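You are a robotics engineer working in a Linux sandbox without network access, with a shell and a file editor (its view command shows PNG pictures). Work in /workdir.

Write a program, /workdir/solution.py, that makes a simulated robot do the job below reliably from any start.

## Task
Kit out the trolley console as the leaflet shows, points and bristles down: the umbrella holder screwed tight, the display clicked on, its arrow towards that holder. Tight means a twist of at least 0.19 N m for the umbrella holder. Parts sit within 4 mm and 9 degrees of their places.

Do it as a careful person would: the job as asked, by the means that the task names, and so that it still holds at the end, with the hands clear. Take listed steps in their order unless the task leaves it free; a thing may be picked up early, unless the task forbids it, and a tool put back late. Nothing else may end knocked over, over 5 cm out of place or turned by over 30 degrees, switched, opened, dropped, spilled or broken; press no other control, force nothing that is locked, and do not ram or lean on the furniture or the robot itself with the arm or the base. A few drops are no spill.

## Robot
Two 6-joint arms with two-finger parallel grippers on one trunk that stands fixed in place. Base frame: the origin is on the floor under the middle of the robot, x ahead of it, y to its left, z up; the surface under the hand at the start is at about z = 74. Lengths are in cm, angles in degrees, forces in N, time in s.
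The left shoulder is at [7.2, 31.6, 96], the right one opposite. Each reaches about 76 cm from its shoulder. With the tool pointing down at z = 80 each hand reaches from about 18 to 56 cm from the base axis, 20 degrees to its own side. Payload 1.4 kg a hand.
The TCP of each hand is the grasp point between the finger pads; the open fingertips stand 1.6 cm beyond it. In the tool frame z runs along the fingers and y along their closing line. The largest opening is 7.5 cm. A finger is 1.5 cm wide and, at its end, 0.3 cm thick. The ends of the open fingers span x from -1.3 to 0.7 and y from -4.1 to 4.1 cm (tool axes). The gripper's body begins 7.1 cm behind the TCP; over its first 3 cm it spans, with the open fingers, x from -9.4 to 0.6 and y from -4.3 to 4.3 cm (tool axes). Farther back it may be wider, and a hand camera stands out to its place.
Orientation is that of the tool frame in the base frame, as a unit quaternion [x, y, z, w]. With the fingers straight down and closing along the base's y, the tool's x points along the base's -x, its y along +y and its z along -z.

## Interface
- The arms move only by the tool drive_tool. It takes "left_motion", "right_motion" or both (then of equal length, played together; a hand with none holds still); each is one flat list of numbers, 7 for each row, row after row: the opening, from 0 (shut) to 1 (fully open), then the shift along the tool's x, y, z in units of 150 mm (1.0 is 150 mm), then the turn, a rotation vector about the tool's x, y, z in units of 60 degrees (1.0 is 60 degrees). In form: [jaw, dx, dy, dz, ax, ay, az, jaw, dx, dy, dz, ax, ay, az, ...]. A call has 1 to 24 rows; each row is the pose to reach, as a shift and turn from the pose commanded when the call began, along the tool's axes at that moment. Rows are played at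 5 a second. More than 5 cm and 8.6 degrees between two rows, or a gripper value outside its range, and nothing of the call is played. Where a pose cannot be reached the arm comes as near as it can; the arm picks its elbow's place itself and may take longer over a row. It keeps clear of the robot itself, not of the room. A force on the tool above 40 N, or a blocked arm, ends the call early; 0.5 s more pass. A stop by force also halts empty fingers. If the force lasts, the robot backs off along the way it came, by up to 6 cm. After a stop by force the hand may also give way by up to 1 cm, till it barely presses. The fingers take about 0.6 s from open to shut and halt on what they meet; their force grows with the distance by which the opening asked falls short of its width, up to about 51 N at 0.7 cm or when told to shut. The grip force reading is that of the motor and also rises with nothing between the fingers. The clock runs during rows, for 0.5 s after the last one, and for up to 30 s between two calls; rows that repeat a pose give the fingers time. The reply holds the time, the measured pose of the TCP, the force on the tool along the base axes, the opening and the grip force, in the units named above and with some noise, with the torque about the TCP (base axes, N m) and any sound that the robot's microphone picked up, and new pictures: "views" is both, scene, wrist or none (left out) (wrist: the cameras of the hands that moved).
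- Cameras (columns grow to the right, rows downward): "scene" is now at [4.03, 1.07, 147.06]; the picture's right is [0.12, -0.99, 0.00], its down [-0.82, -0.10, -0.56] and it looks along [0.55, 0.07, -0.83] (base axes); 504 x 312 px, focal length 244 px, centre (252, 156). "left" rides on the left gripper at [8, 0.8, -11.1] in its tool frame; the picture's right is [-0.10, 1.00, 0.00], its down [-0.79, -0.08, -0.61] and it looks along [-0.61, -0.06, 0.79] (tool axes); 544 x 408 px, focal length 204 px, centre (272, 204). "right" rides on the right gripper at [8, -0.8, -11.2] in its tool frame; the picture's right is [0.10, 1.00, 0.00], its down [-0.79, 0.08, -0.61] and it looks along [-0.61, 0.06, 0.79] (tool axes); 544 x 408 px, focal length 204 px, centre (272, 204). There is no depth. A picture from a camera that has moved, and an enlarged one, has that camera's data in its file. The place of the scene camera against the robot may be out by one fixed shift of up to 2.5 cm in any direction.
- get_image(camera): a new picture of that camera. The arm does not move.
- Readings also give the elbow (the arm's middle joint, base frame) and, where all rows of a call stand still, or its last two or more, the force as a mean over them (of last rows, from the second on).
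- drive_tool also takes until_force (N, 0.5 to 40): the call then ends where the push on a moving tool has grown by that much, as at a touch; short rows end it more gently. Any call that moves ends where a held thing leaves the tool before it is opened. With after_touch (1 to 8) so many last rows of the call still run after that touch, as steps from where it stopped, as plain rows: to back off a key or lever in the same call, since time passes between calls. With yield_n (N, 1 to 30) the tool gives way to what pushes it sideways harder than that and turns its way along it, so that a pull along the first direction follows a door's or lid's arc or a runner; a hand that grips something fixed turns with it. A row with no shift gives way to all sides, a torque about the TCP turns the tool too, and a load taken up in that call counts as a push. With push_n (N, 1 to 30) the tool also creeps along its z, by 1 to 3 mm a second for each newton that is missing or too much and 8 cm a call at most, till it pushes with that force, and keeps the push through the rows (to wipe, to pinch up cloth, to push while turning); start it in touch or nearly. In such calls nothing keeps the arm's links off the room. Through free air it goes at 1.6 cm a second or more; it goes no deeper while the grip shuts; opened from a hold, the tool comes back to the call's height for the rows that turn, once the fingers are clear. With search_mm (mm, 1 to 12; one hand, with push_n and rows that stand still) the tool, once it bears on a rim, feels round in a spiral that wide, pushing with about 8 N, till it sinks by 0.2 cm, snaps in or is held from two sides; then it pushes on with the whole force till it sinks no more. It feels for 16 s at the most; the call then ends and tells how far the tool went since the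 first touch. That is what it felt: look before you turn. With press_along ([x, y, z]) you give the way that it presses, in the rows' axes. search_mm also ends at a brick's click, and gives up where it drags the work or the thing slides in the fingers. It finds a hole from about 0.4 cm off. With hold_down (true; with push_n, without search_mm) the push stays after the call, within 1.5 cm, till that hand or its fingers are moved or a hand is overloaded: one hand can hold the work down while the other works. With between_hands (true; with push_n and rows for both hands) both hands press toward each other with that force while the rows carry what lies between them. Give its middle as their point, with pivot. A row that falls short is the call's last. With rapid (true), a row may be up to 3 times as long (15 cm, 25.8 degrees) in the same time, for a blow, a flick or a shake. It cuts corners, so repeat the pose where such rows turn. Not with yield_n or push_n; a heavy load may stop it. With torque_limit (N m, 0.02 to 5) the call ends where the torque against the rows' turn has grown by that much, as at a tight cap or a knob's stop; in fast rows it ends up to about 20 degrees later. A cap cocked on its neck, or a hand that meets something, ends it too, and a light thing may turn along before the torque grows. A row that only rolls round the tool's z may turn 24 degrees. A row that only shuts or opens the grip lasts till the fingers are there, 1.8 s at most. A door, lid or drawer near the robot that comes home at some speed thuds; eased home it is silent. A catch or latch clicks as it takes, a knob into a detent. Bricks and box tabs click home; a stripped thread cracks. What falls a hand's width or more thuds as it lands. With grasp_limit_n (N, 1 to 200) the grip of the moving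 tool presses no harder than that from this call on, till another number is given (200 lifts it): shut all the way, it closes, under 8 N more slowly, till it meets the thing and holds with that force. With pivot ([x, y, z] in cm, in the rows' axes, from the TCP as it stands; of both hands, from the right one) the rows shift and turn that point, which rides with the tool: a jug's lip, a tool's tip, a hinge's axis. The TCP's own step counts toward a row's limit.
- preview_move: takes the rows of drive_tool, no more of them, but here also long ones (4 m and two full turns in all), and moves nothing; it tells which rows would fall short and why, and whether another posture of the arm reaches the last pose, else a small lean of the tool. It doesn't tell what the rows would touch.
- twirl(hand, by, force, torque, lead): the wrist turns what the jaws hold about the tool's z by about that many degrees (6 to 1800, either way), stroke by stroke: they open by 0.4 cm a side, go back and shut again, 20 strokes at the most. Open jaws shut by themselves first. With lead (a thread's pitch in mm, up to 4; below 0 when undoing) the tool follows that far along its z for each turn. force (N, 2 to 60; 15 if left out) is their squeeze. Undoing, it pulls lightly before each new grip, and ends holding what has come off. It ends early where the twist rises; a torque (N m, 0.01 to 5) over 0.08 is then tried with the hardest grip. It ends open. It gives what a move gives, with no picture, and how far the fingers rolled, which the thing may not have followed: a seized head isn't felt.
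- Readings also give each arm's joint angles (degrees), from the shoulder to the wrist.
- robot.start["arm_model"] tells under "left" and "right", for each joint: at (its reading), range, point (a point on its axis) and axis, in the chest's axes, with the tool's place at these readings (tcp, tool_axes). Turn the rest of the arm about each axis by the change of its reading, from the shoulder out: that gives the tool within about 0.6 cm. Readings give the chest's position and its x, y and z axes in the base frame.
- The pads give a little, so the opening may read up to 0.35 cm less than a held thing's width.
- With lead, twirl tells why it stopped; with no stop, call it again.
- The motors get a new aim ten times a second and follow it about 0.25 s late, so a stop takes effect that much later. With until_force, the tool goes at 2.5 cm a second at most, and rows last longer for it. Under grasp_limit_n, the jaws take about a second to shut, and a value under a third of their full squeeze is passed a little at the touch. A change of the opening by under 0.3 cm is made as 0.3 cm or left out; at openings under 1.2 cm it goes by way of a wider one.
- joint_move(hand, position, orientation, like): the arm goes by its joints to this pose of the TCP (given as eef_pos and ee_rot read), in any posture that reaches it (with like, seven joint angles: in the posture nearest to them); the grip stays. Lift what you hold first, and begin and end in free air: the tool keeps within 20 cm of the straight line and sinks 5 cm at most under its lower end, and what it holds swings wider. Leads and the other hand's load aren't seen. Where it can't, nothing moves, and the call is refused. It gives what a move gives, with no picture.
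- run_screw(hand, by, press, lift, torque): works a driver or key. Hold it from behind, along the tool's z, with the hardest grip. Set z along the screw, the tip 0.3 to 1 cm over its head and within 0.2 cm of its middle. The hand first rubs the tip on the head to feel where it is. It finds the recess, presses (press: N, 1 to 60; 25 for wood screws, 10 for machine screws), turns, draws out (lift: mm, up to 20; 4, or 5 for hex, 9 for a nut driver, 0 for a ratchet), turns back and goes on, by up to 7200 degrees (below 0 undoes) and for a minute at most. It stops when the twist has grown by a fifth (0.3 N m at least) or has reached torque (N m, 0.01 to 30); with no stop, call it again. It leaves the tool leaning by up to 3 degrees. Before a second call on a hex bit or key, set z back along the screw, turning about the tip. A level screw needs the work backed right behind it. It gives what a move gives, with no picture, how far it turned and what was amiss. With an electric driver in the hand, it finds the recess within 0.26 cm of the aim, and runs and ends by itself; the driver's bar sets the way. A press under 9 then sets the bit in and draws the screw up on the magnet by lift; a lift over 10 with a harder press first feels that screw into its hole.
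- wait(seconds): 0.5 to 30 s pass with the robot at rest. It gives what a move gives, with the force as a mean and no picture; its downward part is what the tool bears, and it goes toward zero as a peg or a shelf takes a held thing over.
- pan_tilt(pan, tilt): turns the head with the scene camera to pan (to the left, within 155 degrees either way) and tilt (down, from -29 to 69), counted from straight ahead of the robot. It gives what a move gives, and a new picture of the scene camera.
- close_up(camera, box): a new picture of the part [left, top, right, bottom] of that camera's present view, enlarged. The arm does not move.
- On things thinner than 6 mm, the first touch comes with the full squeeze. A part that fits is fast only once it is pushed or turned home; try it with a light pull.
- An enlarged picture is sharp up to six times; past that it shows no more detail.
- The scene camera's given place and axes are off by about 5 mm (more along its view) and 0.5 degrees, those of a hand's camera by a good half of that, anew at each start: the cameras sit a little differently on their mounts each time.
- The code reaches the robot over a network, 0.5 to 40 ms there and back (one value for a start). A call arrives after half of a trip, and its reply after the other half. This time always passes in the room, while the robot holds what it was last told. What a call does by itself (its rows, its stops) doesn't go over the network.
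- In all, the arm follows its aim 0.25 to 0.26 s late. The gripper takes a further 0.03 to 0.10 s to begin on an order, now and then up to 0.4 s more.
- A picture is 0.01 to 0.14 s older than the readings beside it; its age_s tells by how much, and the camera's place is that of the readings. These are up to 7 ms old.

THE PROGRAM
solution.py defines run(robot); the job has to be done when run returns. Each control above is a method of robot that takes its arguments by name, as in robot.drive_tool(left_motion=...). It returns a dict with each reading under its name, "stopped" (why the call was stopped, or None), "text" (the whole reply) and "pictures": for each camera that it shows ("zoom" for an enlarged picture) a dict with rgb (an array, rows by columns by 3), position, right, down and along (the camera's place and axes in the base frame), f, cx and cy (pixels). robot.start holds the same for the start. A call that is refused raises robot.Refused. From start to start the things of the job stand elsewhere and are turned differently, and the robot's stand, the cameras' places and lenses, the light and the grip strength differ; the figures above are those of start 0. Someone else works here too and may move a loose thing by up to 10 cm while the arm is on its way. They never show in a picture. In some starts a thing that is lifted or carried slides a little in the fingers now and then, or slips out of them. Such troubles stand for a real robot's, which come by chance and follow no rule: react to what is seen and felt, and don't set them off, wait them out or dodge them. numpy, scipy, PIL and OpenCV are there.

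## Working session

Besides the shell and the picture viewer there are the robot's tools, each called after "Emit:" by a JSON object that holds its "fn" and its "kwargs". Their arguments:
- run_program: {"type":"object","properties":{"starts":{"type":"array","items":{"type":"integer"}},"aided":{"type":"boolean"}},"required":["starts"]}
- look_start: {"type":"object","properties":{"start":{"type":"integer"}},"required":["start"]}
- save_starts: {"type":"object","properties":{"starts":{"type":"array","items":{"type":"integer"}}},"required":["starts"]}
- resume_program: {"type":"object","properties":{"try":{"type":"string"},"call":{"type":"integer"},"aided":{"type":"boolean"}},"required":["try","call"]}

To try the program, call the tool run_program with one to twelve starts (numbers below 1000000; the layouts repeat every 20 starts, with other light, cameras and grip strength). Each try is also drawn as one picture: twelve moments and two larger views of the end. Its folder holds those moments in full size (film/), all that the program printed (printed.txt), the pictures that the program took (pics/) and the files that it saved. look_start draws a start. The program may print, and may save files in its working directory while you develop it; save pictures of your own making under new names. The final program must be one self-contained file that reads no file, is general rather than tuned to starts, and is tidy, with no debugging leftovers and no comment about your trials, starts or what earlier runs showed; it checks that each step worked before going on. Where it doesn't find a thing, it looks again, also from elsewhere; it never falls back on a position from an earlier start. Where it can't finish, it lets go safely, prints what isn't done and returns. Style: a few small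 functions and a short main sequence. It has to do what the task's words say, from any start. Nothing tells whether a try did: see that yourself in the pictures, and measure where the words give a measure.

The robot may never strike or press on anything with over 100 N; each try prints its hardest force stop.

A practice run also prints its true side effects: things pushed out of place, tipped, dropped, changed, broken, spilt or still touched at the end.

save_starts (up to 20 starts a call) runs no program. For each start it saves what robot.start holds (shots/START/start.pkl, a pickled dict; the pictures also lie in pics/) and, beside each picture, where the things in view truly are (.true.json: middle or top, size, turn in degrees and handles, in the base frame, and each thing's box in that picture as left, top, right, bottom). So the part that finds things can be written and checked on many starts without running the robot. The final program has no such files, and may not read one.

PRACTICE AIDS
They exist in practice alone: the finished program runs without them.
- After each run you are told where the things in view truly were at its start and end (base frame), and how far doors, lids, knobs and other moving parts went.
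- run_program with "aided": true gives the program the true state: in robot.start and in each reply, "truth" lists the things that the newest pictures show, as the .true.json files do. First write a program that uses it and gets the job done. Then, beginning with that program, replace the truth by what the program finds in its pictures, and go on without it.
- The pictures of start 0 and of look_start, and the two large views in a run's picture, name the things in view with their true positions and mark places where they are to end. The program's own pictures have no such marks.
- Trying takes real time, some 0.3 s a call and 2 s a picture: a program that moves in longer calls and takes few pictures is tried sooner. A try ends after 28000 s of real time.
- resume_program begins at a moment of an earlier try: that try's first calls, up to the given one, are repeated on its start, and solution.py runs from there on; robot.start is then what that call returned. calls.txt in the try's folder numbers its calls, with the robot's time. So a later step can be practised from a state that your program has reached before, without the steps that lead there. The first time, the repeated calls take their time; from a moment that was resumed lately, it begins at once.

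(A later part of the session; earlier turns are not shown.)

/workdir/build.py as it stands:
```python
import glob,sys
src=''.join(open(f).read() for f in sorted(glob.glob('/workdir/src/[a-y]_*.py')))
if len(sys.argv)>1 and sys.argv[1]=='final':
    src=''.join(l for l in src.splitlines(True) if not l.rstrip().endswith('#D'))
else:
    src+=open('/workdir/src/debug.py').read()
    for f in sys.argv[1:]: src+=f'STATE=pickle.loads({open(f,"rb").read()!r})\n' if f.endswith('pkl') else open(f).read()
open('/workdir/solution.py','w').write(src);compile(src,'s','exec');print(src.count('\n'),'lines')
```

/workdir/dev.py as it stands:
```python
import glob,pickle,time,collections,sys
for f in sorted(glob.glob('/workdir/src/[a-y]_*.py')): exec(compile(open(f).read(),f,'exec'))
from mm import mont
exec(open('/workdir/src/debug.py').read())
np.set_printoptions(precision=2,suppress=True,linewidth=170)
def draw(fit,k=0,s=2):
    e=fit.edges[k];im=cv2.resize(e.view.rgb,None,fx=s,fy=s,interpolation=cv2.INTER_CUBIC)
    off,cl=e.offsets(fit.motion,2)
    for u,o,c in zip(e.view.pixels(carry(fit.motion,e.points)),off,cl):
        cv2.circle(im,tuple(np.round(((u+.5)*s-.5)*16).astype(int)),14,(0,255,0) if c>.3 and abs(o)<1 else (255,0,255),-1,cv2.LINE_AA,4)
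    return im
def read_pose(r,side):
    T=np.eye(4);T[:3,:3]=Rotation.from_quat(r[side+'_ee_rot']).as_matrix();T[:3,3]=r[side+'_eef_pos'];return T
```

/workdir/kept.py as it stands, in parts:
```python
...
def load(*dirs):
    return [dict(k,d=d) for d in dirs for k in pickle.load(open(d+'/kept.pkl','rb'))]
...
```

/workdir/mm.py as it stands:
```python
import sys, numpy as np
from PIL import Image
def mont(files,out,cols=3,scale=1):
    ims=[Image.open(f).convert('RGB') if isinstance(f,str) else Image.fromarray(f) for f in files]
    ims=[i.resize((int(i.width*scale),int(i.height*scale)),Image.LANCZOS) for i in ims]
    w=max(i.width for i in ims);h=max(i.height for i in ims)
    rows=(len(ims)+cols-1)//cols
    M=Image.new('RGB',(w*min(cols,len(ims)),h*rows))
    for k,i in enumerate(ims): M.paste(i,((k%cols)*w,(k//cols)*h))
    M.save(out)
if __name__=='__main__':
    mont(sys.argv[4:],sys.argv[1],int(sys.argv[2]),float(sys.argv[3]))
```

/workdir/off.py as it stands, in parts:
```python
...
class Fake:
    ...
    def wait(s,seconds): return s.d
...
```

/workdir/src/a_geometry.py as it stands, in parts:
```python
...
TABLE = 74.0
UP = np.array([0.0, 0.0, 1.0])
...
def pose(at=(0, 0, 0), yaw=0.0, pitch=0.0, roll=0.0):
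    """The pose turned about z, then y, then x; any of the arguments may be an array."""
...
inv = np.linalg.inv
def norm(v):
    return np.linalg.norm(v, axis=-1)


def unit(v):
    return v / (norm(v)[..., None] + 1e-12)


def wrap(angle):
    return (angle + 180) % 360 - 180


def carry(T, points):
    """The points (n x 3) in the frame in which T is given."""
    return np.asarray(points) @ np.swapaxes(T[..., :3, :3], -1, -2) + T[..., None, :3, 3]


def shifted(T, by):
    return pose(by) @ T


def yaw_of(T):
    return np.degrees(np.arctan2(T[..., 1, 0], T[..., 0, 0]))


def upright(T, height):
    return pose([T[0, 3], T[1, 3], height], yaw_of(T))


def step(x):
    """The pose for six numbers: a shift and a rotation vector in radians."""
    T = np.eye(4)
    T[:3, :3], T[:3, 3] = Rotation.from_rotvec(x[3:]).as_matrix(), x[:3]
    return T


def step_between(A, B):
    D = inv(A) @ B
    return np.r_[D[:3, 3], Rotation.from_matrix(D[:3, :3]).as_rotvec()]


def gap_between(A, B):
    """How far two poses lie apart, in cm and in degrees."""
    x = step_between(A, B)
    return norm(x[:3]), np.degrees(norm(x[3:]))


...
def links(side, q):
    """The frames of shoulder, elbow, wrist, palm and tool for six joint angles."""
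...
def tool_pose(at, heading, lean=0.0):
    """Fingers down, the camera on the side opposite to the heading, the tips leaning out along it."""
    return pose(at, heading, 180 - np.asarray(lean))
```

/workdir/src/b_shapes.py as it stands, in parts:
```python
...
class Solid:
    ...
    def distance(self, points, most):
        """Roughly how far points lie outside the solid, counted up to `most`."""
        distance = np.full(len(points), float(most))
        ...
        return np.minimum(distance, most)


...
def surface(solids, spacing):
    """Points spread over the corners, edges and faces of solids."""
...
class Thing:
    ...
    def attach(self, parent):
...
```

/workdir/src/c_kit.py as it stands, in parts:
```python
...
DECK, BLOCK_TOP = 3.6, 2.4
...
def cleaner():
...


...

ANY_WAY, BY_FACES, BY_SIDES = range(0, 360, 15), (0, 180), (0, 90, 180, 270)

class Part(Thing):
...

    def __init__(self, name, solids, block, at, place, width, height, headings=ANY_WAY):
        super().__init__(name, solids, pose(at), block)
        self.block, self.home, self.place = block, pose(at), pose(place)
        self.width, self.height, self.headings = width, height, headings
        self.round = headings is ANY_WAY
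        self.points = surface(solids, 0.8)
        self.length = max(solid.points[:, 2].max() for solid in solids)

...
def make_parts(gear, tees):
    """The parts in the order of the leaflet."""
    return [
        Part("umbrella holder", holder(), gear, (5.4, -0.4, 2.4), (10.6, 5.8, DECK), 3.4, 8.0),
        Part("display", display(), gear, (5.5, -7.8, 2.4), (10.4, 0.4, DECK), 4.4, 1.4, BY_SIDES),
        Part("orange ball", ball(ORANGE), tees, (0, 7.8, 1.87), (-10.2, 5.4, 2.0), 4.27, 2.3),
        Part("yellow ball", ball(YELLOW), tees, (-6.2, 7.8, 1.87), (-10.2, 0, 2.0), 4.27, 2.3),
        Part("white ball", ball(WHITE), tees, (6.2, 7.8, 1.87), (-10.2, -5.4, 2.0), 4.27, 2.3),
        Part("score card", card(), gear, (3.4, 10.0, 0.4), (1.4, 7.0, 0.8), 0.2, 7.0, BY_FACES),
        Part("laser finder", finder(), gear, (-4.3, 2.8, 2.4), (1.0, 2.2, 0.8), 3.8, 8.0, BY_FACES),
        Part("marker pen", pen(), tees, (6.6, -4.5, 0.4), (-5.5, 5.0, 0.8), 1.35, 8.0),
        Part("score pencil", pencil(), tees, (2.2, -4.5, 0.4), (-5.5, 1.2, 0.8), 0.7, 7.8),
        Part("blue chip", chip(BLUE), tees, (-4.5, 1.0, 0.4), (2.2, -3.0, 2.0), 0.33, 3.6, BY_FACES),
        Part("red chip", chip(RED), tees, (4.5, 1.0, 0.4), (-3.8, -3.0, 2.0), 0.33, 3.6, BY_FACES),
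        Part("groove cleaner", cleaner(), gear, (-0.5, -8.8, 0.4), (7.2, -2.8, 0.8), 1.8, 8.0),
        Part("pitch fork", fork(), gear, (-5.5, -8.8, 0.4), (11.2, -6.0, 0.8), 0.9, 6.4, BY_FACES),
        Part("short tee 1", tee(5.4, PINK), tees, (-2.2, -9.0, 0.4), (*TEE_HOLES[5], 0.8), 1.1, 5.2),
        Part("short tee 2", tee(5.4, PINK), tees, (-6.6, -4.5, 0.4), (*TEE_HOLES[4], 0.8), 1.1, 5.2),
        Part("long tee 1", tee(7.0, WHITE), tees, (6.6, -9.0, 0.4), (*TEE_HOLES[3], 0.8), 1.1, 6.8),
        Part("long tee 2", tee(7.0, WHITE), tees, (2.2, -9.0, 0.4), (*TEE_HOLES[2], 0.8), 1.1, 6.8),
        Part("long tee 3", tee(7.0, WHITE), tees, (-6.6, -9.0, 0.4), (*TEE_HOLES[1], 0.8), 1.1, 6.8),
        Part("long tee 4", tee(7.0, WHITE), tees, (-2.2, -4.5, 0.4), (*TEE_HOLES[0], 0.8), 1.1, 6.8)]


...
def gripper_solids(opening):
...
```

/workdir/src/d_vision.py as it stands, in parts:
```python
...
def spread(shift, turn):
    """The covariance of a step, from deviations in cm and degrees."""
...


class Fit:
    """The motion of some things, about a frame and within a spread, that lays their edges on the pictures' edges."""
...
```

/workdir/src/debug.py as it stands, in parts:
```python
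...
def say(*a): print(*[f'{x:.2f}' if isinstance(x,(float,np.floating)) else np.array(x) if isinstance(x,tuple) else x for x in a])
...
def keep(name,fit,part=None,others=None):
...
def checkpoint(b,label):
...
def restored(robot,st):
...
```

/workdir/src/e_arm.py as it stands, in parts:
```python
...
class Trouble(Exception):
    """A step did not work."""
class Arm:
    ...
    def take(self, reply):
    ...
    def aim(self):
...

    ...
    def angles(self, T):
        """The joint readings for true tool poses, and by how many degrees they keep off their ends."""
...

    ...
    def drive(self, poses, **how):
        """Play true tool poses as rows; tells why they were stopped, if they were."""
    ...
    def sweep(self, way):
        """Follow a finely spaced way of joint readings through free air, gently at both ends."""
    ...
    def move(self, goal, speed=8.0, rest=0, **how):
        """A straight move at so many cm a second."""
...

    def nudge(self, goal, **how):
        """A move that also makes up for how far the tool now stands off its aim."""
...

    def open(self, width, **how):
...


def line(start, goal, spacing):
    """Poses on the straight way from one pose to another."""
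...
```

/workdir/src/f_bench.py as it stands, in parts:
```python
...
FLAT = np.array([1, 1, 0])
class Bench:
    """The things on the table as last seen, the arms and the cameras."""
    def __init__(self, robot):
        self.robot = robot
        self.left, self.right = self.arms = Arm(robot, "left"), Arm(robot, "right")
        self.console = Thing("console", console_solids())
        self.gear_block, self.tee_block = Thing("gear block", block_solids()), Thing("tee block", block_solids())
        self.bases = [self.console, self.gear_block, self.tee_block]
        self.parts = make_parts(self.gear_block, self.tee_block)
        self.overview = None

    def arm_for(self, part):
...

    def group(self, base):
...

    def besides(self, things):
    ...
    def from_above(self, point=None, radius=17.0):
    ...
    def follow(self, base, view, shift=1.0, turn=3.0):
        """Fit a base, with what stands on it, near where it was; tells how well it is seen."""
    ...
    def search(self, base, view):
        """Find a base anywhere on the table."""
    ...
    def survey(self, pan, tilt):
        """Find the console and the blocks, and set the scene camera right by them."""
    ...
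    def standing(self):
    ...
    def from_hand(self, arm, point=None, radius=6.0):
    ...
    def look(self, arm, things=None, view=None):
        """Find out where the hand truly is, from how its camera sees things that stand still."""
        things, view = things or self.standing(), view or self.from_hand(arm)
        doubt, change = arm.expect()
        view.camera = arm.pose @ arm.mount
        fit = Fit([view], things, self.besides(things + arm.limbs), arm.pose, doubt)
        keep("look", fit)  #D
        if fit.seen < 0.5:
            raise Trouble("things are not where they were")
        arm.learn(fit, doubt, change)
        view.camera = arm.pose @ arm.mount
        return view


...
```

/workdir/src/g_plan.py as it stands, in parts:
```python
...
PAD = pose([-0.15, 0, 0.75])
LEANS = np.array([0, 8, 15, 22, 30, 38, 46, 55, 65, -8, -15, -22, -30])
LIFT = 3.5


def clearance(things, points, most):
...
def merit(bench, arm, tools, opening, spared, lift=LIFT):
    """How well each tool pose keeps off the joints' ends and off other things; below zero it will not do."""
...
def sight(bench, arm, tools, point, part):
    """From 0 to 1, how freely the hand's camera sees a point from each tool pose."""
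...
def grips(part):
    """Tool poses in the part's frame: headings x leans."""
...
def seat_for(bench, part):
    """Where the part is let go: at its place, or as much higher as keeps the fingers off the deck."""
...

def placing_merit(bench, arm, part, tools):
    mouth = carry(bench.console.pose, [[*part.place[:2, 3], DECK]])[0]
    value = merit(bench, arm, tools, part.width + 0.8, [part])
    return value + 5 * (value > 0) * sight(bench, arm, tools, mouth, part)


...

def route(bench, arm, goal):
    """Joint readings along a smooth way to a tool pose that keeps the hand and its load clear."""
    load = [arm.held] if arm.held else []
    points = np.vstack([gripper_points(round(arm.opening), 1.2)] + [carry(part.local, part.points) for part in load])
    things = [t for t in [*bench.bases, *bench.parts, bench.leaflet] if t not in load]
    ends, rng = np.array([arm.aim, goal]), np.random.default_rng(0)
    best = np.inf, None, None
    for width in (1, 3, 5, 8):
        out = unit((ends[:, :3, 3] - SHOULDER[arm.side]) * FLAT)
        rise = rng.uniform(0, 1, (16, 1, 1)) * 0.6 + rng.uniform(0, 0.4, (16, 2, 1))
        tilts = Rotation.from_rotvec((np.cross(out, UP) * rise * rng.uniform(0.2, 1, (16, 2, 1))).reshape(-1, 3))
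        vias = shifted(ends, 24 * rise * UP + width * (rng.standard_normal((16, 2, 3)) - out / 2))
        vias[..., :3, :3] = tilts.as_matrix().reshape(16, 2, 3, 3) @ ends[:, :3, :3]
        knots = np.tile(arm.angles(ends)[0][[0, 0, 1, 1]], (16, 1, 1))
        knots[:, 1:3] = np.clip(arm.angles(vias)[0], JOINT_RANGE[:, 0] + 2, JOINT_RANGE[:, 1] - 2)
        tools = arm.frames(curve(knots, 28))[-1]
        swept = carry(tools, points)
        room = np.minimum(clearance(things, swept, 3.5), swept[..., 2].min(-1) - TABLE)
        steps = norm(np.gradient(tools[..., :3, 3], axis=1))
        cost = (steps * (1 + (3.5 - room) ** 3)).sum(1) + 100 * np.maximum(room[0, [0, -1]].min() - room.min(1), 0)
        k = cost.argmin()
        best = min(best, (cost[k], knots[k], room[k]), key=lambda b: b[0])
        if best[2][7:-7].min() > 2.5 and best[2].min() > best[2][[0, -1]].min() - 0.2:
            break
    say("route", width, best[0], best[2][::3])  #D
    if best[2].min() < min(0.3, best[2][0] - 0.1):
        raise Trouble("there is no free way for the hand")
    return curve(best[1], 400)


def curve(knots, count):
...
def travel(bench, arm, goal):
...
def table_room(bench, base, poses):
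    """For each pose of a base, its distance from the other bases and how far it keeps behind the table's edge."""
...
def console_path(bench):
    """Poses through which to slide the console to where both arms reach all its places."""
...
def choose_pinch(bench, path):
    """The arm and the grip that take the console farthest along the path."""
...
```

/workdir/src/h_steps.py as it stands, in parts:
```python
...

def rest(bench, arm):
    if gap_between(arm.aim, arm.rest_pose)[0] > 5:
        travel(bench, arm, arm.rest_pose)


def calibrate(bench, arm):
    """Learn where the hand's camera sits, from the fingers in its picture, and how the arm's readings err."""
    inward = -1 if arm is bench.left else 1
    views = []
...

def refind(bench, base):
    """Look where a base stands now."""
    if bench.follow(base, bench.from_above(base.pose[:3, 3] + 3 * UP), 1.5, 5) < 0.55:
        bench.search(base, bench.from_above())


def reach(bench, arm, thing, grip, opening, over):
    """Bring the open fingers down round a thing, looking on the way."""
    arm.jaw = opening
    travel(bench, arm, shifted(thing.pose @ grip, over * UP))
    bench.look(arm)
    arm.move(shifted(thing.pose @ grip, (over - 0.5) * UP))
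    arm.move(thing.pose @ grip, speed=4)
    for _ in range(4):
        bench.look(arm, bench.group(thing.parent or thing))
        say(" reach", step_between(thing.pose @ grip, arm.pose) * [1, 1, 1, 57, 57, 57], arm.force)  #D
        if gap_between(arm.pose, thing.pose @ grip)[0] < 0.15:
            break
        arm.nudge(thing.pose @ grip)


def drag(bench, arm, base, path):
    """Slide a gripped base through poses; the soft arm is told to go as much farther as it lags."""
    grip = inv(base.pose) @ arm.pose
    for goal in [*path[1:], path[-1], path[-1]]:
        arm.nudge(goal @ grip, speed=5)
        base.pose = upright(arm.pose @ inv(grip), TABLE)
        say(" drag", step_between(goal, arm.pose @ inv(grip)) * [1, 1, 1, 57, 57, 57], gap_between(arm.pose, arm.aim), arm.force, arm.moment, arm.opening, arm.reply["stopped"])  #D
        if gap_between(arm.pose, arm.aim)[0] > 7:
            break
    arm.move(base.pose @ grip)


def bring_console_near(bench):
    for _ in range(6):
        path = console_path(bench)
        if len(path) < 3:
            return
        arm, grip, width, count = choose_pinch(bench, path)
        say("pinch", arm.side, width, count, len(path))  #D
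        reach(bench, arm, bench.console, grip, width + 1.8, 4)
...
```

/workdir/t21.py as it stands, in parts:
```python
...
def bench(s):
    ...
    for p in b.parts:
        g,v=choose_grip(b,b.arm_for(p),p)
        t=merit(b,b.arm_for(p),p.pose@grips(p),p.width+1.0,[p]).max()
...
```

View /workdir/pics/a.png

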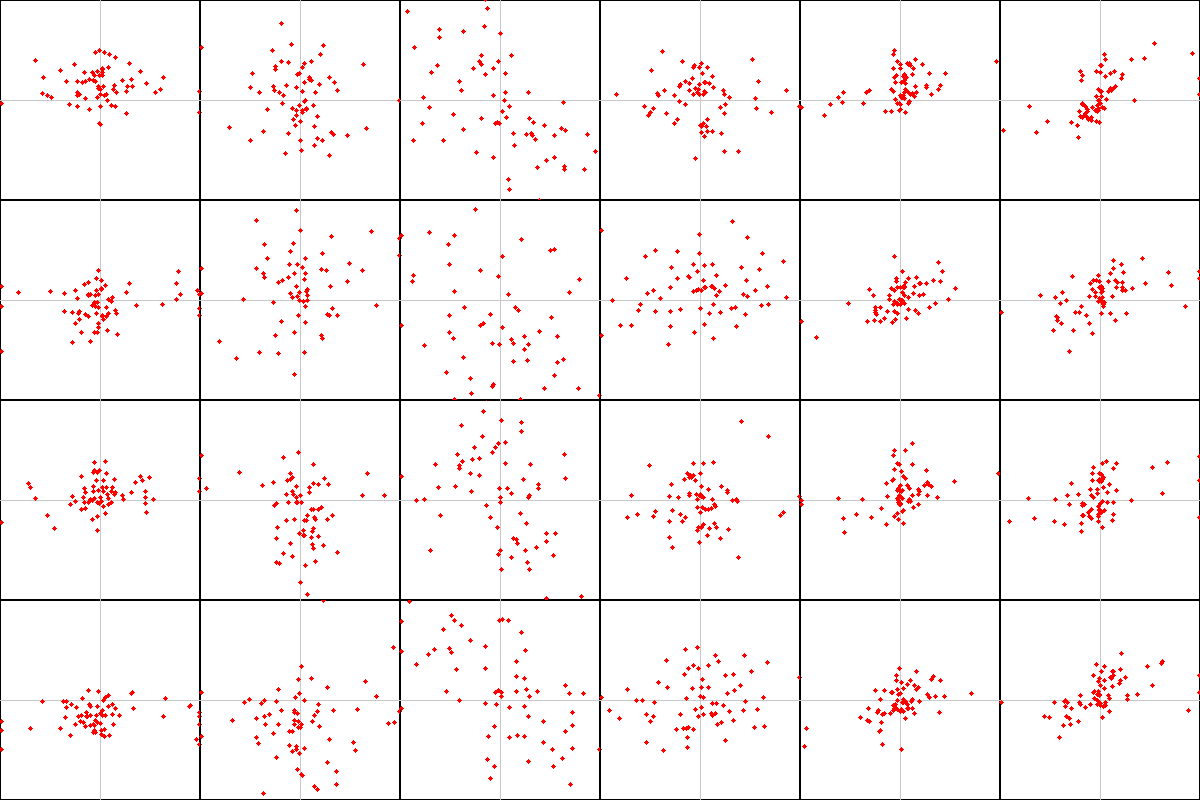

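```bash
cd /workdir && cat > t22.py <<'E'
from dev import *
for f in sorted(glob.glob('runs/013*/fr.pkl')):
  for side,R in zip(('right','left'),pickle.load(open(f,'rb'))):
    c,r1,r=[10*carry(links(side,R[:,k])[-1],[[0,0,7]])[:,0] for k in range(3)]
    print((c-r1)[::5].std(0),(c-r)[::5].std(0),(c-r)[::5].mean(0),R[:,3,:3].std(0))
E
python3 t22.py
cat > src/exp4.py <<'E'
@guarded
def run(robot):
    b=Bench(robot)
    for a in b.arms: a.sweep(curve(a.angles(np.array([a.aim, a.aim, a.rest_pose, a.rest_pose]))[0], 400))
    rng=np.random.default_rng(1)
    for a,s in ((b.left,1),):
        goal=tool_pose([36,0,91],-80*s,10);tip=lambda T:10*carry(T,[[0,0,7]])[0]
        a.sweep(curve(a.angles(np.array([a.aim, a.aim, goal, goal]))[0], 400))
        for name,size,rows in (('tiny',.04,1),('small',.12,1),('small slow',.12,5),('big',.5,1),('big slow',.5,6),('down',0,1),('down slow',0,6)):
            E=[]
            for k in range(12):
                g=shifted(goal,rng.standard_normal(3)*size*.7+(0 if size else k%2*.5*UP))
                a.drive([a.aim@step(step_between(a.aim,g)*(i+1)/rows) for i in range(rows)]);e=[tip(a.read)-tip(g)]
                for i in range(4):
                    a.take(robot.wait(seconds=.5));e.append(tip(a.read)-tip(g))
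                E.append(e)
            E=np.array(E);print(name,np.sqrt((E[...,:2]**2).sum(-1).mean(0)),E[...,2].std(0),E[:,-1].mean(0))
        for rest in (0,3,8):
            E=[]
            for k in range(12):
                g=shifted(goal,rng.standard_normal(3)*.2);a.drive([g]*(1+rest));E.append(tip(a.read)-tip(g))
            print(rest,np.std(E,0),np.mean(E,0))
        print(a.reply['text'])
E
python3 build.py src/exp4.py
```

```text
[0.63 0.65 0.68] [0.65 0.61 0.77] [-0.11 -0.12  0.1 ] [2.74 2.81 1.08]
[0.45 0.72 0.51] [0.38 0.85 0.5 ] [-0.18 -0.22  0.34] [2.74 2.79 1.08]
[0.6  0.58 0.41] [0.59 0.6  0.44] [ 0.08 -0.15  0.12] [2.6  2.55 1.07]
[0.56 0.56 0.77] [0.58 0.51 0.79] [-0.35 -0.24  0.53] [3.03 2.92 0.99]
1202 lines
```

Emit:
{"fn": "run_program", "kwargs": {"starts": [11], "aided": true}}

```text
start 11: the program ran to its end; ended at 516 s after 461 calls; force stops 0; side effects: none; picture: runs/014_start11/film.png
truly, at the start (base frame, cm): trolley console middle [54.4, 10.5, 76.4], turned 52.0 degrees; match ball middle [60.9, 34.0, 78.0], turned -175.0 degrees; match ball middle [59.7, 46.4, 78.0], turned -125.0 degrees; match ball middle [60.3, 40.2, 78.0], turned -75.0 degrees; long tee middle [43.0, 45.2, 77.9], turned -85.0 degrees; long tee middle [43.8, 36.5, 77.9], turned -85.0 degrees; long tee middle [44.2, 32.1, 77.9], turned -85.0 degrees; long tee middle [47.8, 41.3, 77.9], turned -85.0 degrees; short tee middle [43.4, 40.8, 77.1], turned -85.0 degrees; short tee middle [47.4, 45.6, 77.1], turned -85.0 degrees; score pencil middle [48.2, 37.0, 78.9], turned -85.0 degrees; marker pen middle [48.7, 32.5, 79.2], turned -85.0 degrees; marker chip middle [53.9, 35.2, 76.4], turned -85.0 degrees; marker chip middle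 [53.1, 44.1, 76.4], turned -85.0 degrees; pitch fork middle [54.9, -16.2, 78.2], turned -86.0 degrees; groove cleaner middle [55.2, -21.2, 78.9], turned -86.0 degrees
truly, at the end (base frame, cm): trolley console middle [54.4, 10.5, 76.4], turned 52.0 degrees; match ball middle [60.9, 34.0, 78.0], turned -175.0 degrees; match ball middle [59.7, 46.4, 78.0], turned -125.0 degrees; match ball middle [60.3, 40.2, 78.0], turned -75.0 degrees; long tee middle [43.0, 45.2, 77.9], turned -85.0 degrees; long tee middle [47.8, 41.3, 77.9], turned -85.0 degrees; short tee middle [43.4, 40.8, 77.1], turned -85.0 degrees; short tee middle [47.4, 45.6, 77.1], turned -85.0 degrees; marker chip middle [53.1, 44.1, 76.4], turned -85.0 degrees; pitch fork middle [54.9, -16.2, 78.2], turned -86.0 degrees; groove cleaner middle [55.2, -21.2, 78.9], turned -86.0 degrees; laser finder middle [66.4, -16.6, 81.5], turned -86.0 degrees; score card middle [74.1, -23.8, 79.9], turned -86.0 degrees; distance display middle [56.6, -27.1, 77.2], turned -86.0 degrees; umbrella holder middle [63.9, -26.6, 81.1], turned -86.0 degrees; gear block middle [64.0, -21.0, 75.2], turned -86.0 degrees
```

```bash
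cd /workdir && ./lg 11 | grep -v ^right
```

```text
tiny [.61 .61 .61 .61 .61] [.27 .29 .29 .29 .29] [.1 .21 -.41]
small [.72 .71 .71 .71 .71] [.68 .68 .68 .68 .68] [-. -.43 -.36]
small slow [.6 .61 .61 .61 .61] [.67 .68 .68 .68 .68] [.04 -.33 -.11]
big [.89 .85 .85 .85 .85] [.67 .55 .55 .55 .55] [.48 .02 .06]
big slow [.73 .75 .75 .75 .76] [.53 .55 .55 .55 .55] [. -.28 -.16]
down [.82 .79 .79 .79 .79] [.81 .82 .82 .82 .82] [-.3 -.26 .2]
down slow [.66 .68 .68 .68 .68] [.65 .59 .59 .59 .59] [-.07 -.25 .14]
0 [.61 .49 .78] [-.16 -.14 -.21]
3 [.85 .62 .72] [-.23 -.3 -.15]
8 [.52 .71 .65] [-.23 .22 -.07]
clock: 515.9
left_eef_pos: [35.76, .16, 90.84]
left_ee_rot: [.64, .764, -.055, .065]
left_force: [2.8, -3.1, .2]
left_mean force: [3.33, -3.11, .41]
left_moment: [.02, .01, .01]
left_gripper_width: 7.5
left_grasp_force: .0
left_joint angles: [46.1, 35.3, .0, 73.6, 63.0, 84.5, -33.3]
left_elbow: [17.9, 17.6, 117.62]
left joints allow a turn about the tool's z of: [80.0, -160.0]
chest position: [-.0, .01, 96.01]
chest axes: [[1.0, .0, .0], [.0, 1.0, .0], [.0, .0, 1.0]]
head pan, tilt: [7.2, 44.9]
real 237.52 cpu 1.68 pics 0
 
```

```bash
cd /workdir && python3 - <<'E'
s=open('src/c_kit.py').read()
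s=s.replace("ANY_WAY, BY_FACES, BY_SIDES = range(0, 360, 15), (0, 180), (0, 90, 180, 270)",
"ANY_WAY, BY_FACES, BY_SIDES, ONE_WAY = range(0, 360, 15), (0, 180), (0, 90, 180, 270), (0,)")
s=s.replace("width, height, headings=ANY_WAY):","width, height, headings=ANY_WAY, spins=None):")
s=s.replace("self.width, self.height, self.headings = width, height, headings","self.width, self.height, self.headings, self.spins = width, height, headings, np.array(spins or headings)")
s=s.replace("1.4, BY_SIDES)","1.4, BY_SIDES, ONE_WAY)").replace("7.0, BY_FACES)","7.0, BY_FACES, ONE_WAY)").replace("3.8, 8.0, BY_FACES)","3.8, 7.5, BY_FACES, ONE_WAY)")
open('src/c_kit.py','w').write(s)

s=open('src/f_bench.py').read()
s=s.replace("""        self.overview = None
""","""        self.holder, self.display, self.card, self.finder, self.cleaner = (self.parts[k] for k in (0, 1, 5, 6, 11))
        self.overview = None
""")
s=s.replace("if fit.seen < 0.5:","if fit.seen < 0.42:")
open('src/f_bench.py','w').write(s)

s=open('src/g_plan.py').read()
a=s.index('def placing_merit');b=s.index('def route')
s=s[:a]+'''def second_sight(bench, arm, tools, point):
    """From 0 to 1, how well the scene camera sees a point past the hand, and from another side than the hand's camera."""
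    line_of_sight = unit(bench.overview.camera[:3, 3] - point)
    ray = carry(inv(tools), point + np.arange(4, 30)[:, None] * line_of_sight)
    room = np.min([solid.distance(ray.reshape(-1, 3), 3) for solid in gripper_solids(1.0)[6:8]], 0).reshape(ray.shape[:-1])
    apart = norm(np.cross(unit((tools @ arm.mount)[..., :3, 3] - point), line_of_sight))
    return np.maximum(room.min(-1), 0) / 3 * np.minimum(apart / 0.6, 1)


def placing_merit(bench, arm, part, tools):
    mouth = carry(bench.console.pose, [[*part.place[:2, 3], DECK]])[0]
    value = merit(bench, arm, tools, part.width + 0.8, [part])
    return value + (value > 0) * (5 * sight(bench, arm, tools, mouth, part) + 3 * second_sight(bench, arm, tools, mouth))


def placing_merits(bench, arm, part):
    """For each grip, the merit of placing the part, turned in the best of the ways in which it fits."""
    value = placing_merit(bench, arm, part, seat_for(bench, part) @ grips(part))
    return np.maximum(value, value.max(0)) if len(part.spins) > 1 else value


def choose_grip(bench, arm, part):
    """The best grip that serves both where the part is and where it goes, or None."""
    taking = merit(bench, arm, part.pose @ grips(part), part.width + 1.0, [part])
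    placing = placing_merits(bench, arm, part)
    value = np.where(np.minimum(taking, placing) > 0, 20 + (taking + placing) / 2 - abs(LEANS - 10) / 5, -1)
    best = np.unravel_index(value.argmax(), value.shape)
    say(part.name, "heading", part.headings[best[0]], "lean", LEANS[best[1]], "merit", value[best])  #D
    return grips(part)[best] if value[best] > 0 else None


'''+s[b:]
s+='''

def towing_path(bench):
    """Poses through which the gear block trails after the cleaner till card and finder are easily reached."""
    block, arm, handle = bench.gear_block, bench.right, bench.cleaner.home[:3, 3] * FLAT
    pulls = np.mgrid[-24:4:2, -16:17:2, 0:1].reshape(3, -1).T
    yaw, paths = np.full(len(pulls), yaw_of(block.pose)), []
    for share in np.linspace(0, 1, 9):
        paths.append(pose(carry(block.pose, [handle]) + share * pulls, yaw) @ pose(-handle))
        yaw = yaw + np.degrees((pulls * paths[-1][:, :3, 0]).sum(1) / 8 / TRAIL)
    room, inside = np.array([table_room(bench, block, poses) for poses in paths[1:]]).min(0)
    value = -norm(pulls) / 3 + 10 * np.minimum(room - 1.2, 0) + np.minimum(inside, 0) / 2 + 20 * np.minimum(inside + 6, 0)
    for part in {bench.card, bench.finder} & set(bench.group(block)):
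        options = grips(part)[placing_merits(bench, arm, part) > 0]
        slack = arm.angles(shifted(paths[-1] @ part.local, LIFT * UP)[:, None] @ options)[1]
        value += np.minimum(slack.max(1), 12)
    say("tow", pulls[value.argmax()], value.max(), room[value.argmax()], inside[value.argmax()])  #D
    return np.array(paths)[:, value.argmax()]
'''
s=s.replace("LIFT = 3.5\n","LIFT = 3.5\nTRAIL = 37.0  # a block that is pulled by one end follows like a trailer of this length\n")
open('src/g_plan.py','w').write(s)

s=open('t21.py').read()
s=s.replace("g,v=choose_grip(b,b.arm_for(p),p)","""g=choose_grip(b,b.arm_for(p),p)
        if g is None and p in (b.card,b.finder):
            dev.say=lambda *a:e.extend(np.round(np.r_[a[1:]],1));b.gear_block.pose=towing_path(b)[-1];dev.say=lambda *a:0;g=choose_grip(b,b.arm_for(p),p)
        v=g is not None""").replace("o=[]","o=[];e=[]").replace("'',*o)","'',*o,*e)")
open('t21.py','w').write(s)
E
python3 t21.py
```

```text
                                hol dis bal bal bal car fin pen pen chi chi cle for sho sho lon lon lon lon
 0  35   1  -90   44 -25  -61     8  15   8   8   8   8   8   8   8   8   8   8  15   8   8   8   8   8   8 -6.0 -4.0 0.0 21.6 1.7 7.0
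 1  46  -1  -88   44 -26  -91    15  22  22  22  22  30   8  15   8   8   8   8  15  15   8   8   8   8   8 -10.0 2.0 0.0 18.7 1.6 -3.7
 2  37   0  -96   45 -28 -113     8  22   8   8   8   8   8  15   8   8   8   8  15   8   8   8   8   8   8
 3  49  -6 -102   45 -32  -92    22  22  30  22  30  22  15  30  22  30  15   8  15  22  15  15  15   8   8 -12.0 6.0 0.0 13.0 2.0 -5.4
 4  42  -5  -91   47 -31  -89     8  22  30  30  30   8   8  15   8  15  30   8  15  15   8   8   8   8   8
 5  40  -2  -95   46 -29 -103     8  22  30  30  30   8   8   8   8   8  22   8  15   8   8   8   8   8   8
 6  45   1 -100   49 -28 -107    22  22   8  22   8  22  15  15   8   8   8   8  15   8   8   8   8   8   8 -14.0 4.0 0.0 19.1 1.2 0.6
 7  44  -3  -91   51 -33 -118    22  22   8   8  15  38  15  15   8   8   8   8  15  15   8   8   8   8   8 -8.0 6.0 0.0 20.7 1.8 2.3
 8  39   1  -87   45 -27  -67     8  15   8   8   8   8   8   8   8   8   8   8  15   8   8   8   8   8   8
 9  39  -4  -90   46 -33  -75     8  15  22  30  22   0   8  15   8  15   8   8  15   8   8   8   8   8   8 -4.0 0.0 0.0 22.7 2.0 2.1
10  43  -5  -89   45 -29  -89    30  22  22  15  30   8   8  15   8   8   8   8   8  15  15   8   8   8   8 -16.0 4.0 0.0 18.4 1.6 -0.2
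11  42   2  -90   42 -28  -78    30  22  22  22  22  22   8   8   8   8   8   8  15   8   8   8   8   8   8 -22.0 -8.0 0.0 -6.2 -0.8 -4.8
12  42 -11  -98   44 -43  -87    22  22  22  15  30   0   8  22  15  22  22   8   8  22  22  15   8   8   8 -14.0 0.0 0.0 19.3 1.6 2.0
13  40  -4  -95   46 -32  -76     8  22  15  15  15   8   8   8   8   8   8   8  15   8   8   8   8   8   8
14  41 -11  -94   45 -44  -94     8  22  22  30  22   0   8  22  15  15   8   8   8  22  22  15   8   8   8
15  48  -2  -95   44 -28  -94    30  22  30  22  30  30  15  22  15  15  15   8  15  15  15   8   8   8   8 -18.0 4.0 0.0 14.9 2.0 -5.9
16  37   4  -91   45 -26  -89     8  22  22  15  22   8   8  15   8   8   8   8  15   8   8   8   8   8   8 -10.0 -4.0 0.0 -15.3 -2.4 4.7
17  36  -3  -90   43 -35 -111     8  15   8   8   8   8   8   8   8   8   8   8  15   8   8   8   8   8   8
18  42  -2  -92   45 -29  -85     8  22  22  30  22   8   8  15   8   8   8   8  15   8   8   8   8   8   8 -4.0 4.0 0.0 22.1 2.0 0.1
19  42  -2  -93   45 -32  -94    15  22  22  22  22  15   8   8   8   8   8   8  15   8   8   8   8   8   8 -12.0 0.0 0.0 19.7 2.0 -0.5
```

```bash
cd /workdir && python3 - <<'E'
s=open('src/g_plan.py').read()
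a=s.index('    for share in np.linspace(0, 1, 9):');b=s.index('    room, inside = np.array([table_room')
s=s[:a]+'''    for t in np.linspace(0, 1, 11):
        paths.append(pose(carry(block.pose, [handle]) + pulls * [t * t, t * (2 - t), 0], yaw) @ pose(-handle))
        yaw = yaw + np.degrees((pulls * [t, 1 - t, 0] * paths[-1][:, :3, 0]).sum(1) / 5.5 / TRAIL)
'''+s[b:]
s=s.replace("np.minimum(inside, 0) / 2 + 20 * np.minimum(inside + 6, 0)","np.minimum(inside, 0) + 20 * np.minimum(inside + 5, 0)")
open('src/g_plan.py','w').write(s)

s=open('src/h_steps.py').read()
a=s.index('def refind')
s=s[:a].replace('''def rest(bench, arm):
    if gap_between(arm.aim, arm.rest_pose)[0] > 5:
        travel(bench, arm, arm.rest_pose)
''','''def rest(bench, arm):
    """Take an arm out of the way; one that holds a part keeps it over its block."""
    goal = arm.rest_pose
    if arm.held:
        goal = shifted(arm.took_at, 3 * UP)
    if gap_between(arm.aim, goal)[0] > 2:
        travel(bench, arm, goal)
''')+'''def refind(bench, base):
    """Look where a base stands now."""
    seen = bench.follow(base, bench.from_above(base.pose[:3, 3] + 3 * UP), 1.5, 5)
    say("  refind", base.name, seen, base.pose[:2, 3], yaw_of(base.pose))  #D
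    if seen < 0.5:
        bench.search(base, bench.from_above())


def reach(bench, arm, thing, grip, opening, over):
    """Bring the open fingers down round a thing, looking on the way."""
    ground = [t for t in bench.group(thing.parent) if t is not thing] if thing.parent else bench.standing()
    arm.jaw = opening
    travel(bench, arm, shifted(thing.pose @ grip, over * UP))
    view = bench.look(arm)
    if thing in bench.parts:
        fit = Fit([view], [thing], bench.besides([thing]), thing.pose, thing.play)
        keep("waiting " + thing.name, fit)  #D
        thing.pose = fit.motion @ thing.pose
    arm.move(shifted(thing.pose @ grip, (over - 0.5) * UP))
    arm.move(thing.pose @ grip, speed=4)
    for _ in range(3):
        bench.look(arm, ground)
        say(" reach", step_between(thing.pose @ grip, arm.pose) * [1, 1, 1, 57, 57, 57], arm.force)  #D
        if gap_between(arm.aim, thing.pose @ grip)[0] < 0.12:
            break
        arm.move(thing.pose @ grip)
    return ground


def drag(bench, arm, base, path, opening):
    """Grip a base and slide it through poses; the soft arm is told to go as much farther as it lags."""
    grip = inv(base.pose) @ arm.pose
    arm.open(0)
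    for goal in [*path[1:], path[-1]]:
        arm.nudge(goal @ grip, speed=5)
        base.pose = upright(arm.pose @ inv(grip), TABLE)
        say(" drag", step_between(goal, arm.pose @ inv(grip)) * [1, 1, 1, 57, 57, 57], gap_between(arm.pose, arm.aim), arm.force, arm.moment, arm.opening, arm.reply["stopped"])  #D
        if gap_between(arm.pose, arm.aim)[0] > 7:
            break
    arm.move(base.pose @ grip)
    arm.open(opening)
    arm.move(shifted(arm.aim, 3 * UP))
    rest(bench, arm)
    for moved in bench.bases:
        refind(bench, moved)


def bring_console_near(bench):
    for _ in range(6):
        path = console_path(bench)
        if len(path) < 3:
            return
        arm, grip, width, count = choose_pinch(bench, path)
        say("pinch", arm.side, width, count, len(path))  #D
        reach(bench, arm, bench.console, grip, width + 1.8, 4)
        drag(bench, arm, bench.console, path[:count], width + 1.5)


def tow(bench, path):
    """Slide the gear block by the cleaner that sticks in it."""
    arm, handle = bench.right, bench.cleaner
    options = shifted(grips(handle)[::2, :7].reshape(-1, 4, 4), -2 * UP)
    value = merit(bench, arm, path[::5] @ handle.local @ options[:, None], 3.0, [handle]).min(1)
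    reach(bench, arm, handle, options[value.argmax()], 3.0, 5)
    drag(bench, arm, bench.gear_block, path, 3.5)


# ---------------------------------------------------------------- taking and placing

def pick(bench, arm, part):
    grip = choose_grip(bench, arm, part)
    if grip is None and part in (bench.card, bench.finder):
        tow(bench, towing_path(bench))
        grip = choose_grip(bench, arm, part)
    if grip is None:
        raise Trouble(f"the {part.name} is out of reach")
    ground = reach(bench, arm, part, grip, part.width + 1.0, part.length - part.height + 2.5)
    arm.open(0)
    say("gripped", arm.opening, arm.reply[arm.side + "_grasp_force"])  #D
    measure(bench, arm, part, ground)
    part.attach(arm.hand)
    arm.held = part
    arm.move(shifted(arm.aim, LIFT * UP), speed=4)
    arm.took_at = arm.aim
    say("lifted", arm.opening, arm.force, arm.pose[:3, 3] - arm.aim[:3, 3])  #D


def measure(bench, arm, part, ground):
    """See by two cameras where the hand is and how the part sits in it: as before, or slid in the fingers."""
    close = bench.look(arm, ground, bench.from_hand(arm, carry(part.pose, [2 * UP])[0], 9))
    above = bench.from_above(part.middle, 10)
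    fit = Fit([above], ground, bench.besides(ground), part.pose, spread(0.2, 0.3))
    above.camera = inv(fit.motion) @ above.camera
    still, slid = (Fit([close, above], [part], bench.besides([part]), arm.pose @ PAD, doubt)
                   for doubt in (spread(0.1, 1.5), spread([0.5, 0.15, 0.5], [2, 8, 1.5])))
    fit = slid if slid.seen > still.seen + 0.05 else still
    keep(part.name, fit, part, bench.besides([part]))  #D
    if fit is slid: say("   SLID", still.seen)  #D
    if fit.seen < 0.3:
        raise Trouble(f"the {part.name} is not in the fingers")
    part.pose = fit.motion @ part.pose
    return fit.seen


def hover(bench, arm, part, rim):
    """Bring a part over its place; gives the pose in which to let it go."""
    seats = seat_for(bench, part) @ pose(yaw=part.spins)
    value = placing_merit(bench, arm, part, seats @ inv(part.local))
    if part is bench.holder:
        value = value + 5 * runs_of(value[::-1] > 0)[::-1]
    seat = seats[value.argmax()]
    say("hover", value.max(), arm.angles(seat @ inv(part.local))[0])  #D
    travel(bench, arm, upright(seat, rim + 2.5) @ inv(part.local))
    bench.look(arm, bench.group(bench.console))
    arm.move(upright(seat, rim + 1.2) @ inv(part.local))
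    measure(bench, arm, part, bench.group(bench.console))
    return seat


def runs_of(flags):
    """For each flag on a ring, how many are set in a row from there on."""
    return np.cumprod([np.roll(flags, -k, 0) for k in range(len(flags))], 0).sum(0)


def insert(bench, arm, part, rim=TABLE + DECK, entry=0.8):
    """Lower a part past the rim of its place in short steps; where it bears on the rim, lift it and aim anew."""
    seat = hover(bench, arm, part, rim)
    for peck in range(12):
        aim = shifted(seat, 0.06 * np.sqrt(max(peck - 1, 0)) * np.array([np.cos(2.4 * peck), np.sin(2.4 * peck), 0]))
        arm.move(upright(aim, rim + 0.35) @ inv(part.local), speed=3)
        measure(bench, arm, part, bench.group(bench.console))
        for height in np.linspace(0.25, -entry, 4):
            arm.move(upright(aim, rim + height) @ inv(part.local), speed=0.8)
            say(" step", peck, step_between(upright(seat, rim), part.pose) * [1, 1, 1, 57, 57, 57], arm.pose[2, 3] - arm.aim[2, 3], arm.force)  #D
            if arm.force[2] > 4:
                break
        else:
            return aim
    raise Trouble(f"the {part.name} does not go in")


def release(bench, arm, part):
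    arm.open(part.width + 0.9)
    arm.held, part.parent, part.local = None, bench.console, part.place
    arm.move(shifted(arm.aim, min(part.length - part.height + 2, LIFT) * UP), speed=5)
    ground = [t for t in bench.group(bench.console) if t is not part]
    close = bench.look(arm, ground, bench.from_hand(arm, part.middle, 10))
    fit = Fit([close, bench.from_above(part.middle, 10)], [part], bench.besides([part]), part.pose, spread([0.1, 0.1, 0.5], 3))
    keep("seated " + part.name, fit)  #D
    part.pose = fit.motion @ part.pose


def screw(bench, arm, part):
    insert(bench, arm, part, TABLE + DECK + 1.25, 0.6)
    checkpoint(bench, "on stud")  #D
    arm.move(shifted(arm.aim, -0.3 * UP))
    for stroke in range(12):
        axis = upright(bench.console.pose @ part.place, 0)
        turn = np.arange(0, 360, 6)
        way = shifted(axis @ pose(yaw=-turn) @ inv(axis) @ arm.aim, -turn[:, None] / 360 * 0.15 * UP)
        way = way[:runs_of(merit(bench, arm, way, 4.4, [part], 0) > 0)[0]]
        for chunk in np.array_split(way, 4):
            stopped = arm.drive(chunk, torque_limit=0.3)
            say(" turn", len(chunk), stopped, step_between(arm.aim, arm.pose) * [1, 1, 1, 57, 57, 57], arm.force, arm.moment)  #D
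            if stopped:
                break
        arm.open(4.6)
        arm.held = None
        part.attach(bench.console)
        refind(bench, bench.console)
        options = upright(bench.console.pose @ part.place, part.pose[2, 3] - 0.1) @ grips(part)[::-1, :3]
        runs = runs_of(merit(bench, arm, options, 4.4, [part], 0) > 0)
        best = np.unravel_index(runs.argmax(), runs.shape)
        now = abs(wrap(yaw_of(options[:, 0]) - yaw_of(arm.aim))).argmin()
        knots = [arm.aim, *options[(now - np.arange(1, (now - best[0]) % 24 + 1)) % 24, best[1]]]
        arm.drive([T for A, B in zip(knots, knots[1:]) for T in line(A, B, 2)])
        measure(bench, arm, part, [bench.console])
        say("stroke", stroke, step_between(bench.console.pose @ part.place, part.pose)[:3], part.pose[:3, 2])  #D
        if stopped:
            checkpoint(bench, "tight")  #D
            break
        arm.move(upright(bench.console.pose @ part.place, part.pose[2, 3]) @ grips(part)[::-1][best])
        arm.open(0)
        part.attach(arm.hand)


def click(bench, arm, part):
    insert(bench, arm, part, TABLE + DECK + 0.55, 0.1)
    checkpoint(bench, "on clip")  #D
    for k in range(10):
        arm.move(shifted(arm.aim, -0.25 * UP))
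        say(" press", step_between(bench.console.pose @ part.place, part.pose) * [1, 1, 1, 57, 57, 57], arm.pose[2, 3] - arm.aim[2, 3], arm.force, arm.moment)  #D
        if arm.force[2] > 30 or "click" in arm.reply["text"]:
            break
    arm.move(arm.pose)


def put(bench, part):
    arm = bench.arm_for(part)
    rest(bench, bench.left if arm is bench.right else bench.right)
    if arm.held is None:
        pick(bench, arm, part)
    refind(bench, bench.console)
    if part is bench.holder:
        screw(bench, arm, part)
    elif part is bench.display:
        click(bench, arm, part)
    else:
        seat = insert(bench, arm, part)
        arm.move(shifted(seat, 0.15 * UP) @ inv(part.local), speed=2, until_force=8)
        say(" down", step_between(seat, part.pose) * [1, 1, 1, 57, 57, 57], arm.force, arm.stopped)  #D
    release(bench, arm, part)
'''
open('src/h_steps.py','w').write(s)
s=open('src/c_kit.py').read()
s=s.replace("""        self.points = surface(solids, 0.8)
""","""        self.play = spread(0.4 * FLAT, 3 * UP) if at[2] == BLOCK_TOP else spread(0.06 * FLAT, 1.5)
        self.points = surface(solids, 0.8)
""")
open('src/c_kit.py','w').write(s)
E
python3 t21.py | grep -E '[TX]|\.' | cut -c1-31,52-60,108-
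cat > src/exp1.py <<'E'
@guarded
def run(robot):
    if 'STATE' in globals(): b=restored(robot,STATE)
    else:
        b=Bench(robot)
        for a in b.arms: a.sweep(curve(a.angles(np.array([a.aim, a.aim, a.rest_pose, a.rest_pose]))[0], 400))
        b.survey(0,56);say('edge',b.table_edge)
        for a in b.arms: calibrate(b,a)
        bring_console_near(b)
    for p in b.parts[:2]:
        checkpoint(b,p.name)
        put(b,p)
    for o in b.arms: rest(b,o)
E
python3 build.py runs/010_start17/cp56.pkl src/exp1.py
```

```text
 0  35   1  -90   44 -25  -61     8   8  -6.0 -4.0 0.0 21.5 2.0 7.0
 1  46  -1  -88   44 -26  -91    30   8  -10.0 2.0 0.0 16.9 1.6 -3.7
 3  49  -6 -102   45 -31  -91    22  15  -12.0 6.0 0.0 5.8 1.7 -5.2
 6  45   1 -100   45 -33 -100    22  15  -18.0 -2.0 0.0 7.5 0.4 -2.3
 7  44  -3  -91   51 -33 -118    38  15  -8.0 6.0 0.0 20.7 1.8 2.3
 9  39  -4  -90   46 -33  -74     0   8  -4.0 0.0 0.0 22.7 2.0 2.1
10  43  -5  -89   45 -29  -88     8   8  -16.0 4.0 0.0 18.1 1.3 -0.4
11  42   2  -90   42 -28  -79    22   8  -22.0 -8.0 0.0 -10.3 -1.0 -4.6
12  42 -11  -98   44 -43  -87     0   8  -14.0 0.0 0.0 8.9 0.2 1.9
15  48  -2  -95   46 -28  -94    30  15  -16.0 4.0 0.0 11.3 2.0 -3.8
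16  37   4  -91   43 -33  -80     8   8  -12.0 -12.0 0.0 -17.4 -2.4 1.2
18  42  -2  -92   45 -29  -85     8   8  -4.0 4.0 0.0 22.1 2.0 0.1
19  42  -2  -93   45 -32  -95    15   8  -12.0 0.0 0.0 19.4 2.0 -0.6
1318 lines
```

Emit:
{"fn": "resume_program", "kwargs": {"try": "010_start17", "call": 56, "aided": true}}

```text
start 17: the program ran to its end; ended at 355 s after 147 calls; force stops 0; side effects: none; picture: runs/015_start17/film.png
truly, at the start (base frame, cm): trolley console middle [49.5, 0.1, 76.4], turned 0.0 degrees; match ball middle [47.6, 16.5, 78.0], turned -179.0 degrees; match ball middle [47.4, 28.9, 78.0], turned -129.0 degrees; match ball middle [47.5, 22.7, 78.0], turned -79.0 degrees; long tee middle [30.6, 29.1, 77.9], turned -89.0 degrees; long tee middle [30.8, 20.3, 77.9], turned -89.0 degrees; long tee middle [30.9, 15.9, 77.9], turned -89.0 degrees; long tee middle [35.2, 24.7, 77.9], turned -89.0 degrees; short tee middle [30.7, 24.7, 77.1], turned -89.0 degrees; short tee middle [35.1, 29.1, 77.1], turned -89.0 degrees; score pencil middle [35.2, 20.4, 78.9], turned -89.0 degrees; marker pen middle [35.4, 15.9, 79.2], turned -89.0 degrees; marker chip middle [40.8, 18.2, 76.4], turned -89.0 degrees; marker chip middle [40.7, 27.2, 76.4], turned -89.0 degrees; pitch fork middle [36.5, -26.5, 78.2], turned -111.0 degrees; groove cleaner middle [34.6, -31.2, 78.9], turned -111.0 degrees
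truly, at the end (base frame, cm): trolley console middle [34.4, -2.9, 76.4], turned -98.0 degrees; match ball middle [47.6, 16.5, 78.0], turned -179.0 degrees; match ball middle [47.4, 28.9, 78.0], turned -129.0 degrees; match ball middle [47.5, 22.7, 78.0], turned -79.0 degrees; short tee middle [35.1, 29.1, 77.1], turned -89.0 degrees; marker pen middle [35.4, 15.9, 79.2], turned -89.0 degrees; marker chip middle [40.8, 18.2, 76.4], turned -89.0 degrees; marker chip middle [40.7, 27.2, 76.4], turned -89.0 degrees; pitch fork middle [36.5, -26.5, 78.2], turned -111.0 degrees; groove cleaner middle [34.6, -31.2, 78.9], turned -111.0 degrees; laser finder middle [46.7, -31.9, 81.5], turned -111.0 degrees; score card middle [50.6, -41.7, 79.9], turned -111.0 degrees; distance display middle [33.3, -13.2, 78.5], turned -98.0 degrees; umbrella holder middle [38.6, -14.2, 82.4], turned 148.0 degrees; gear block middle [42.6, -34.8, 75.2], turned -111.0 degrees; tee block middle [39.8, 22.6, 75.2], turned -89.0 degrees
```

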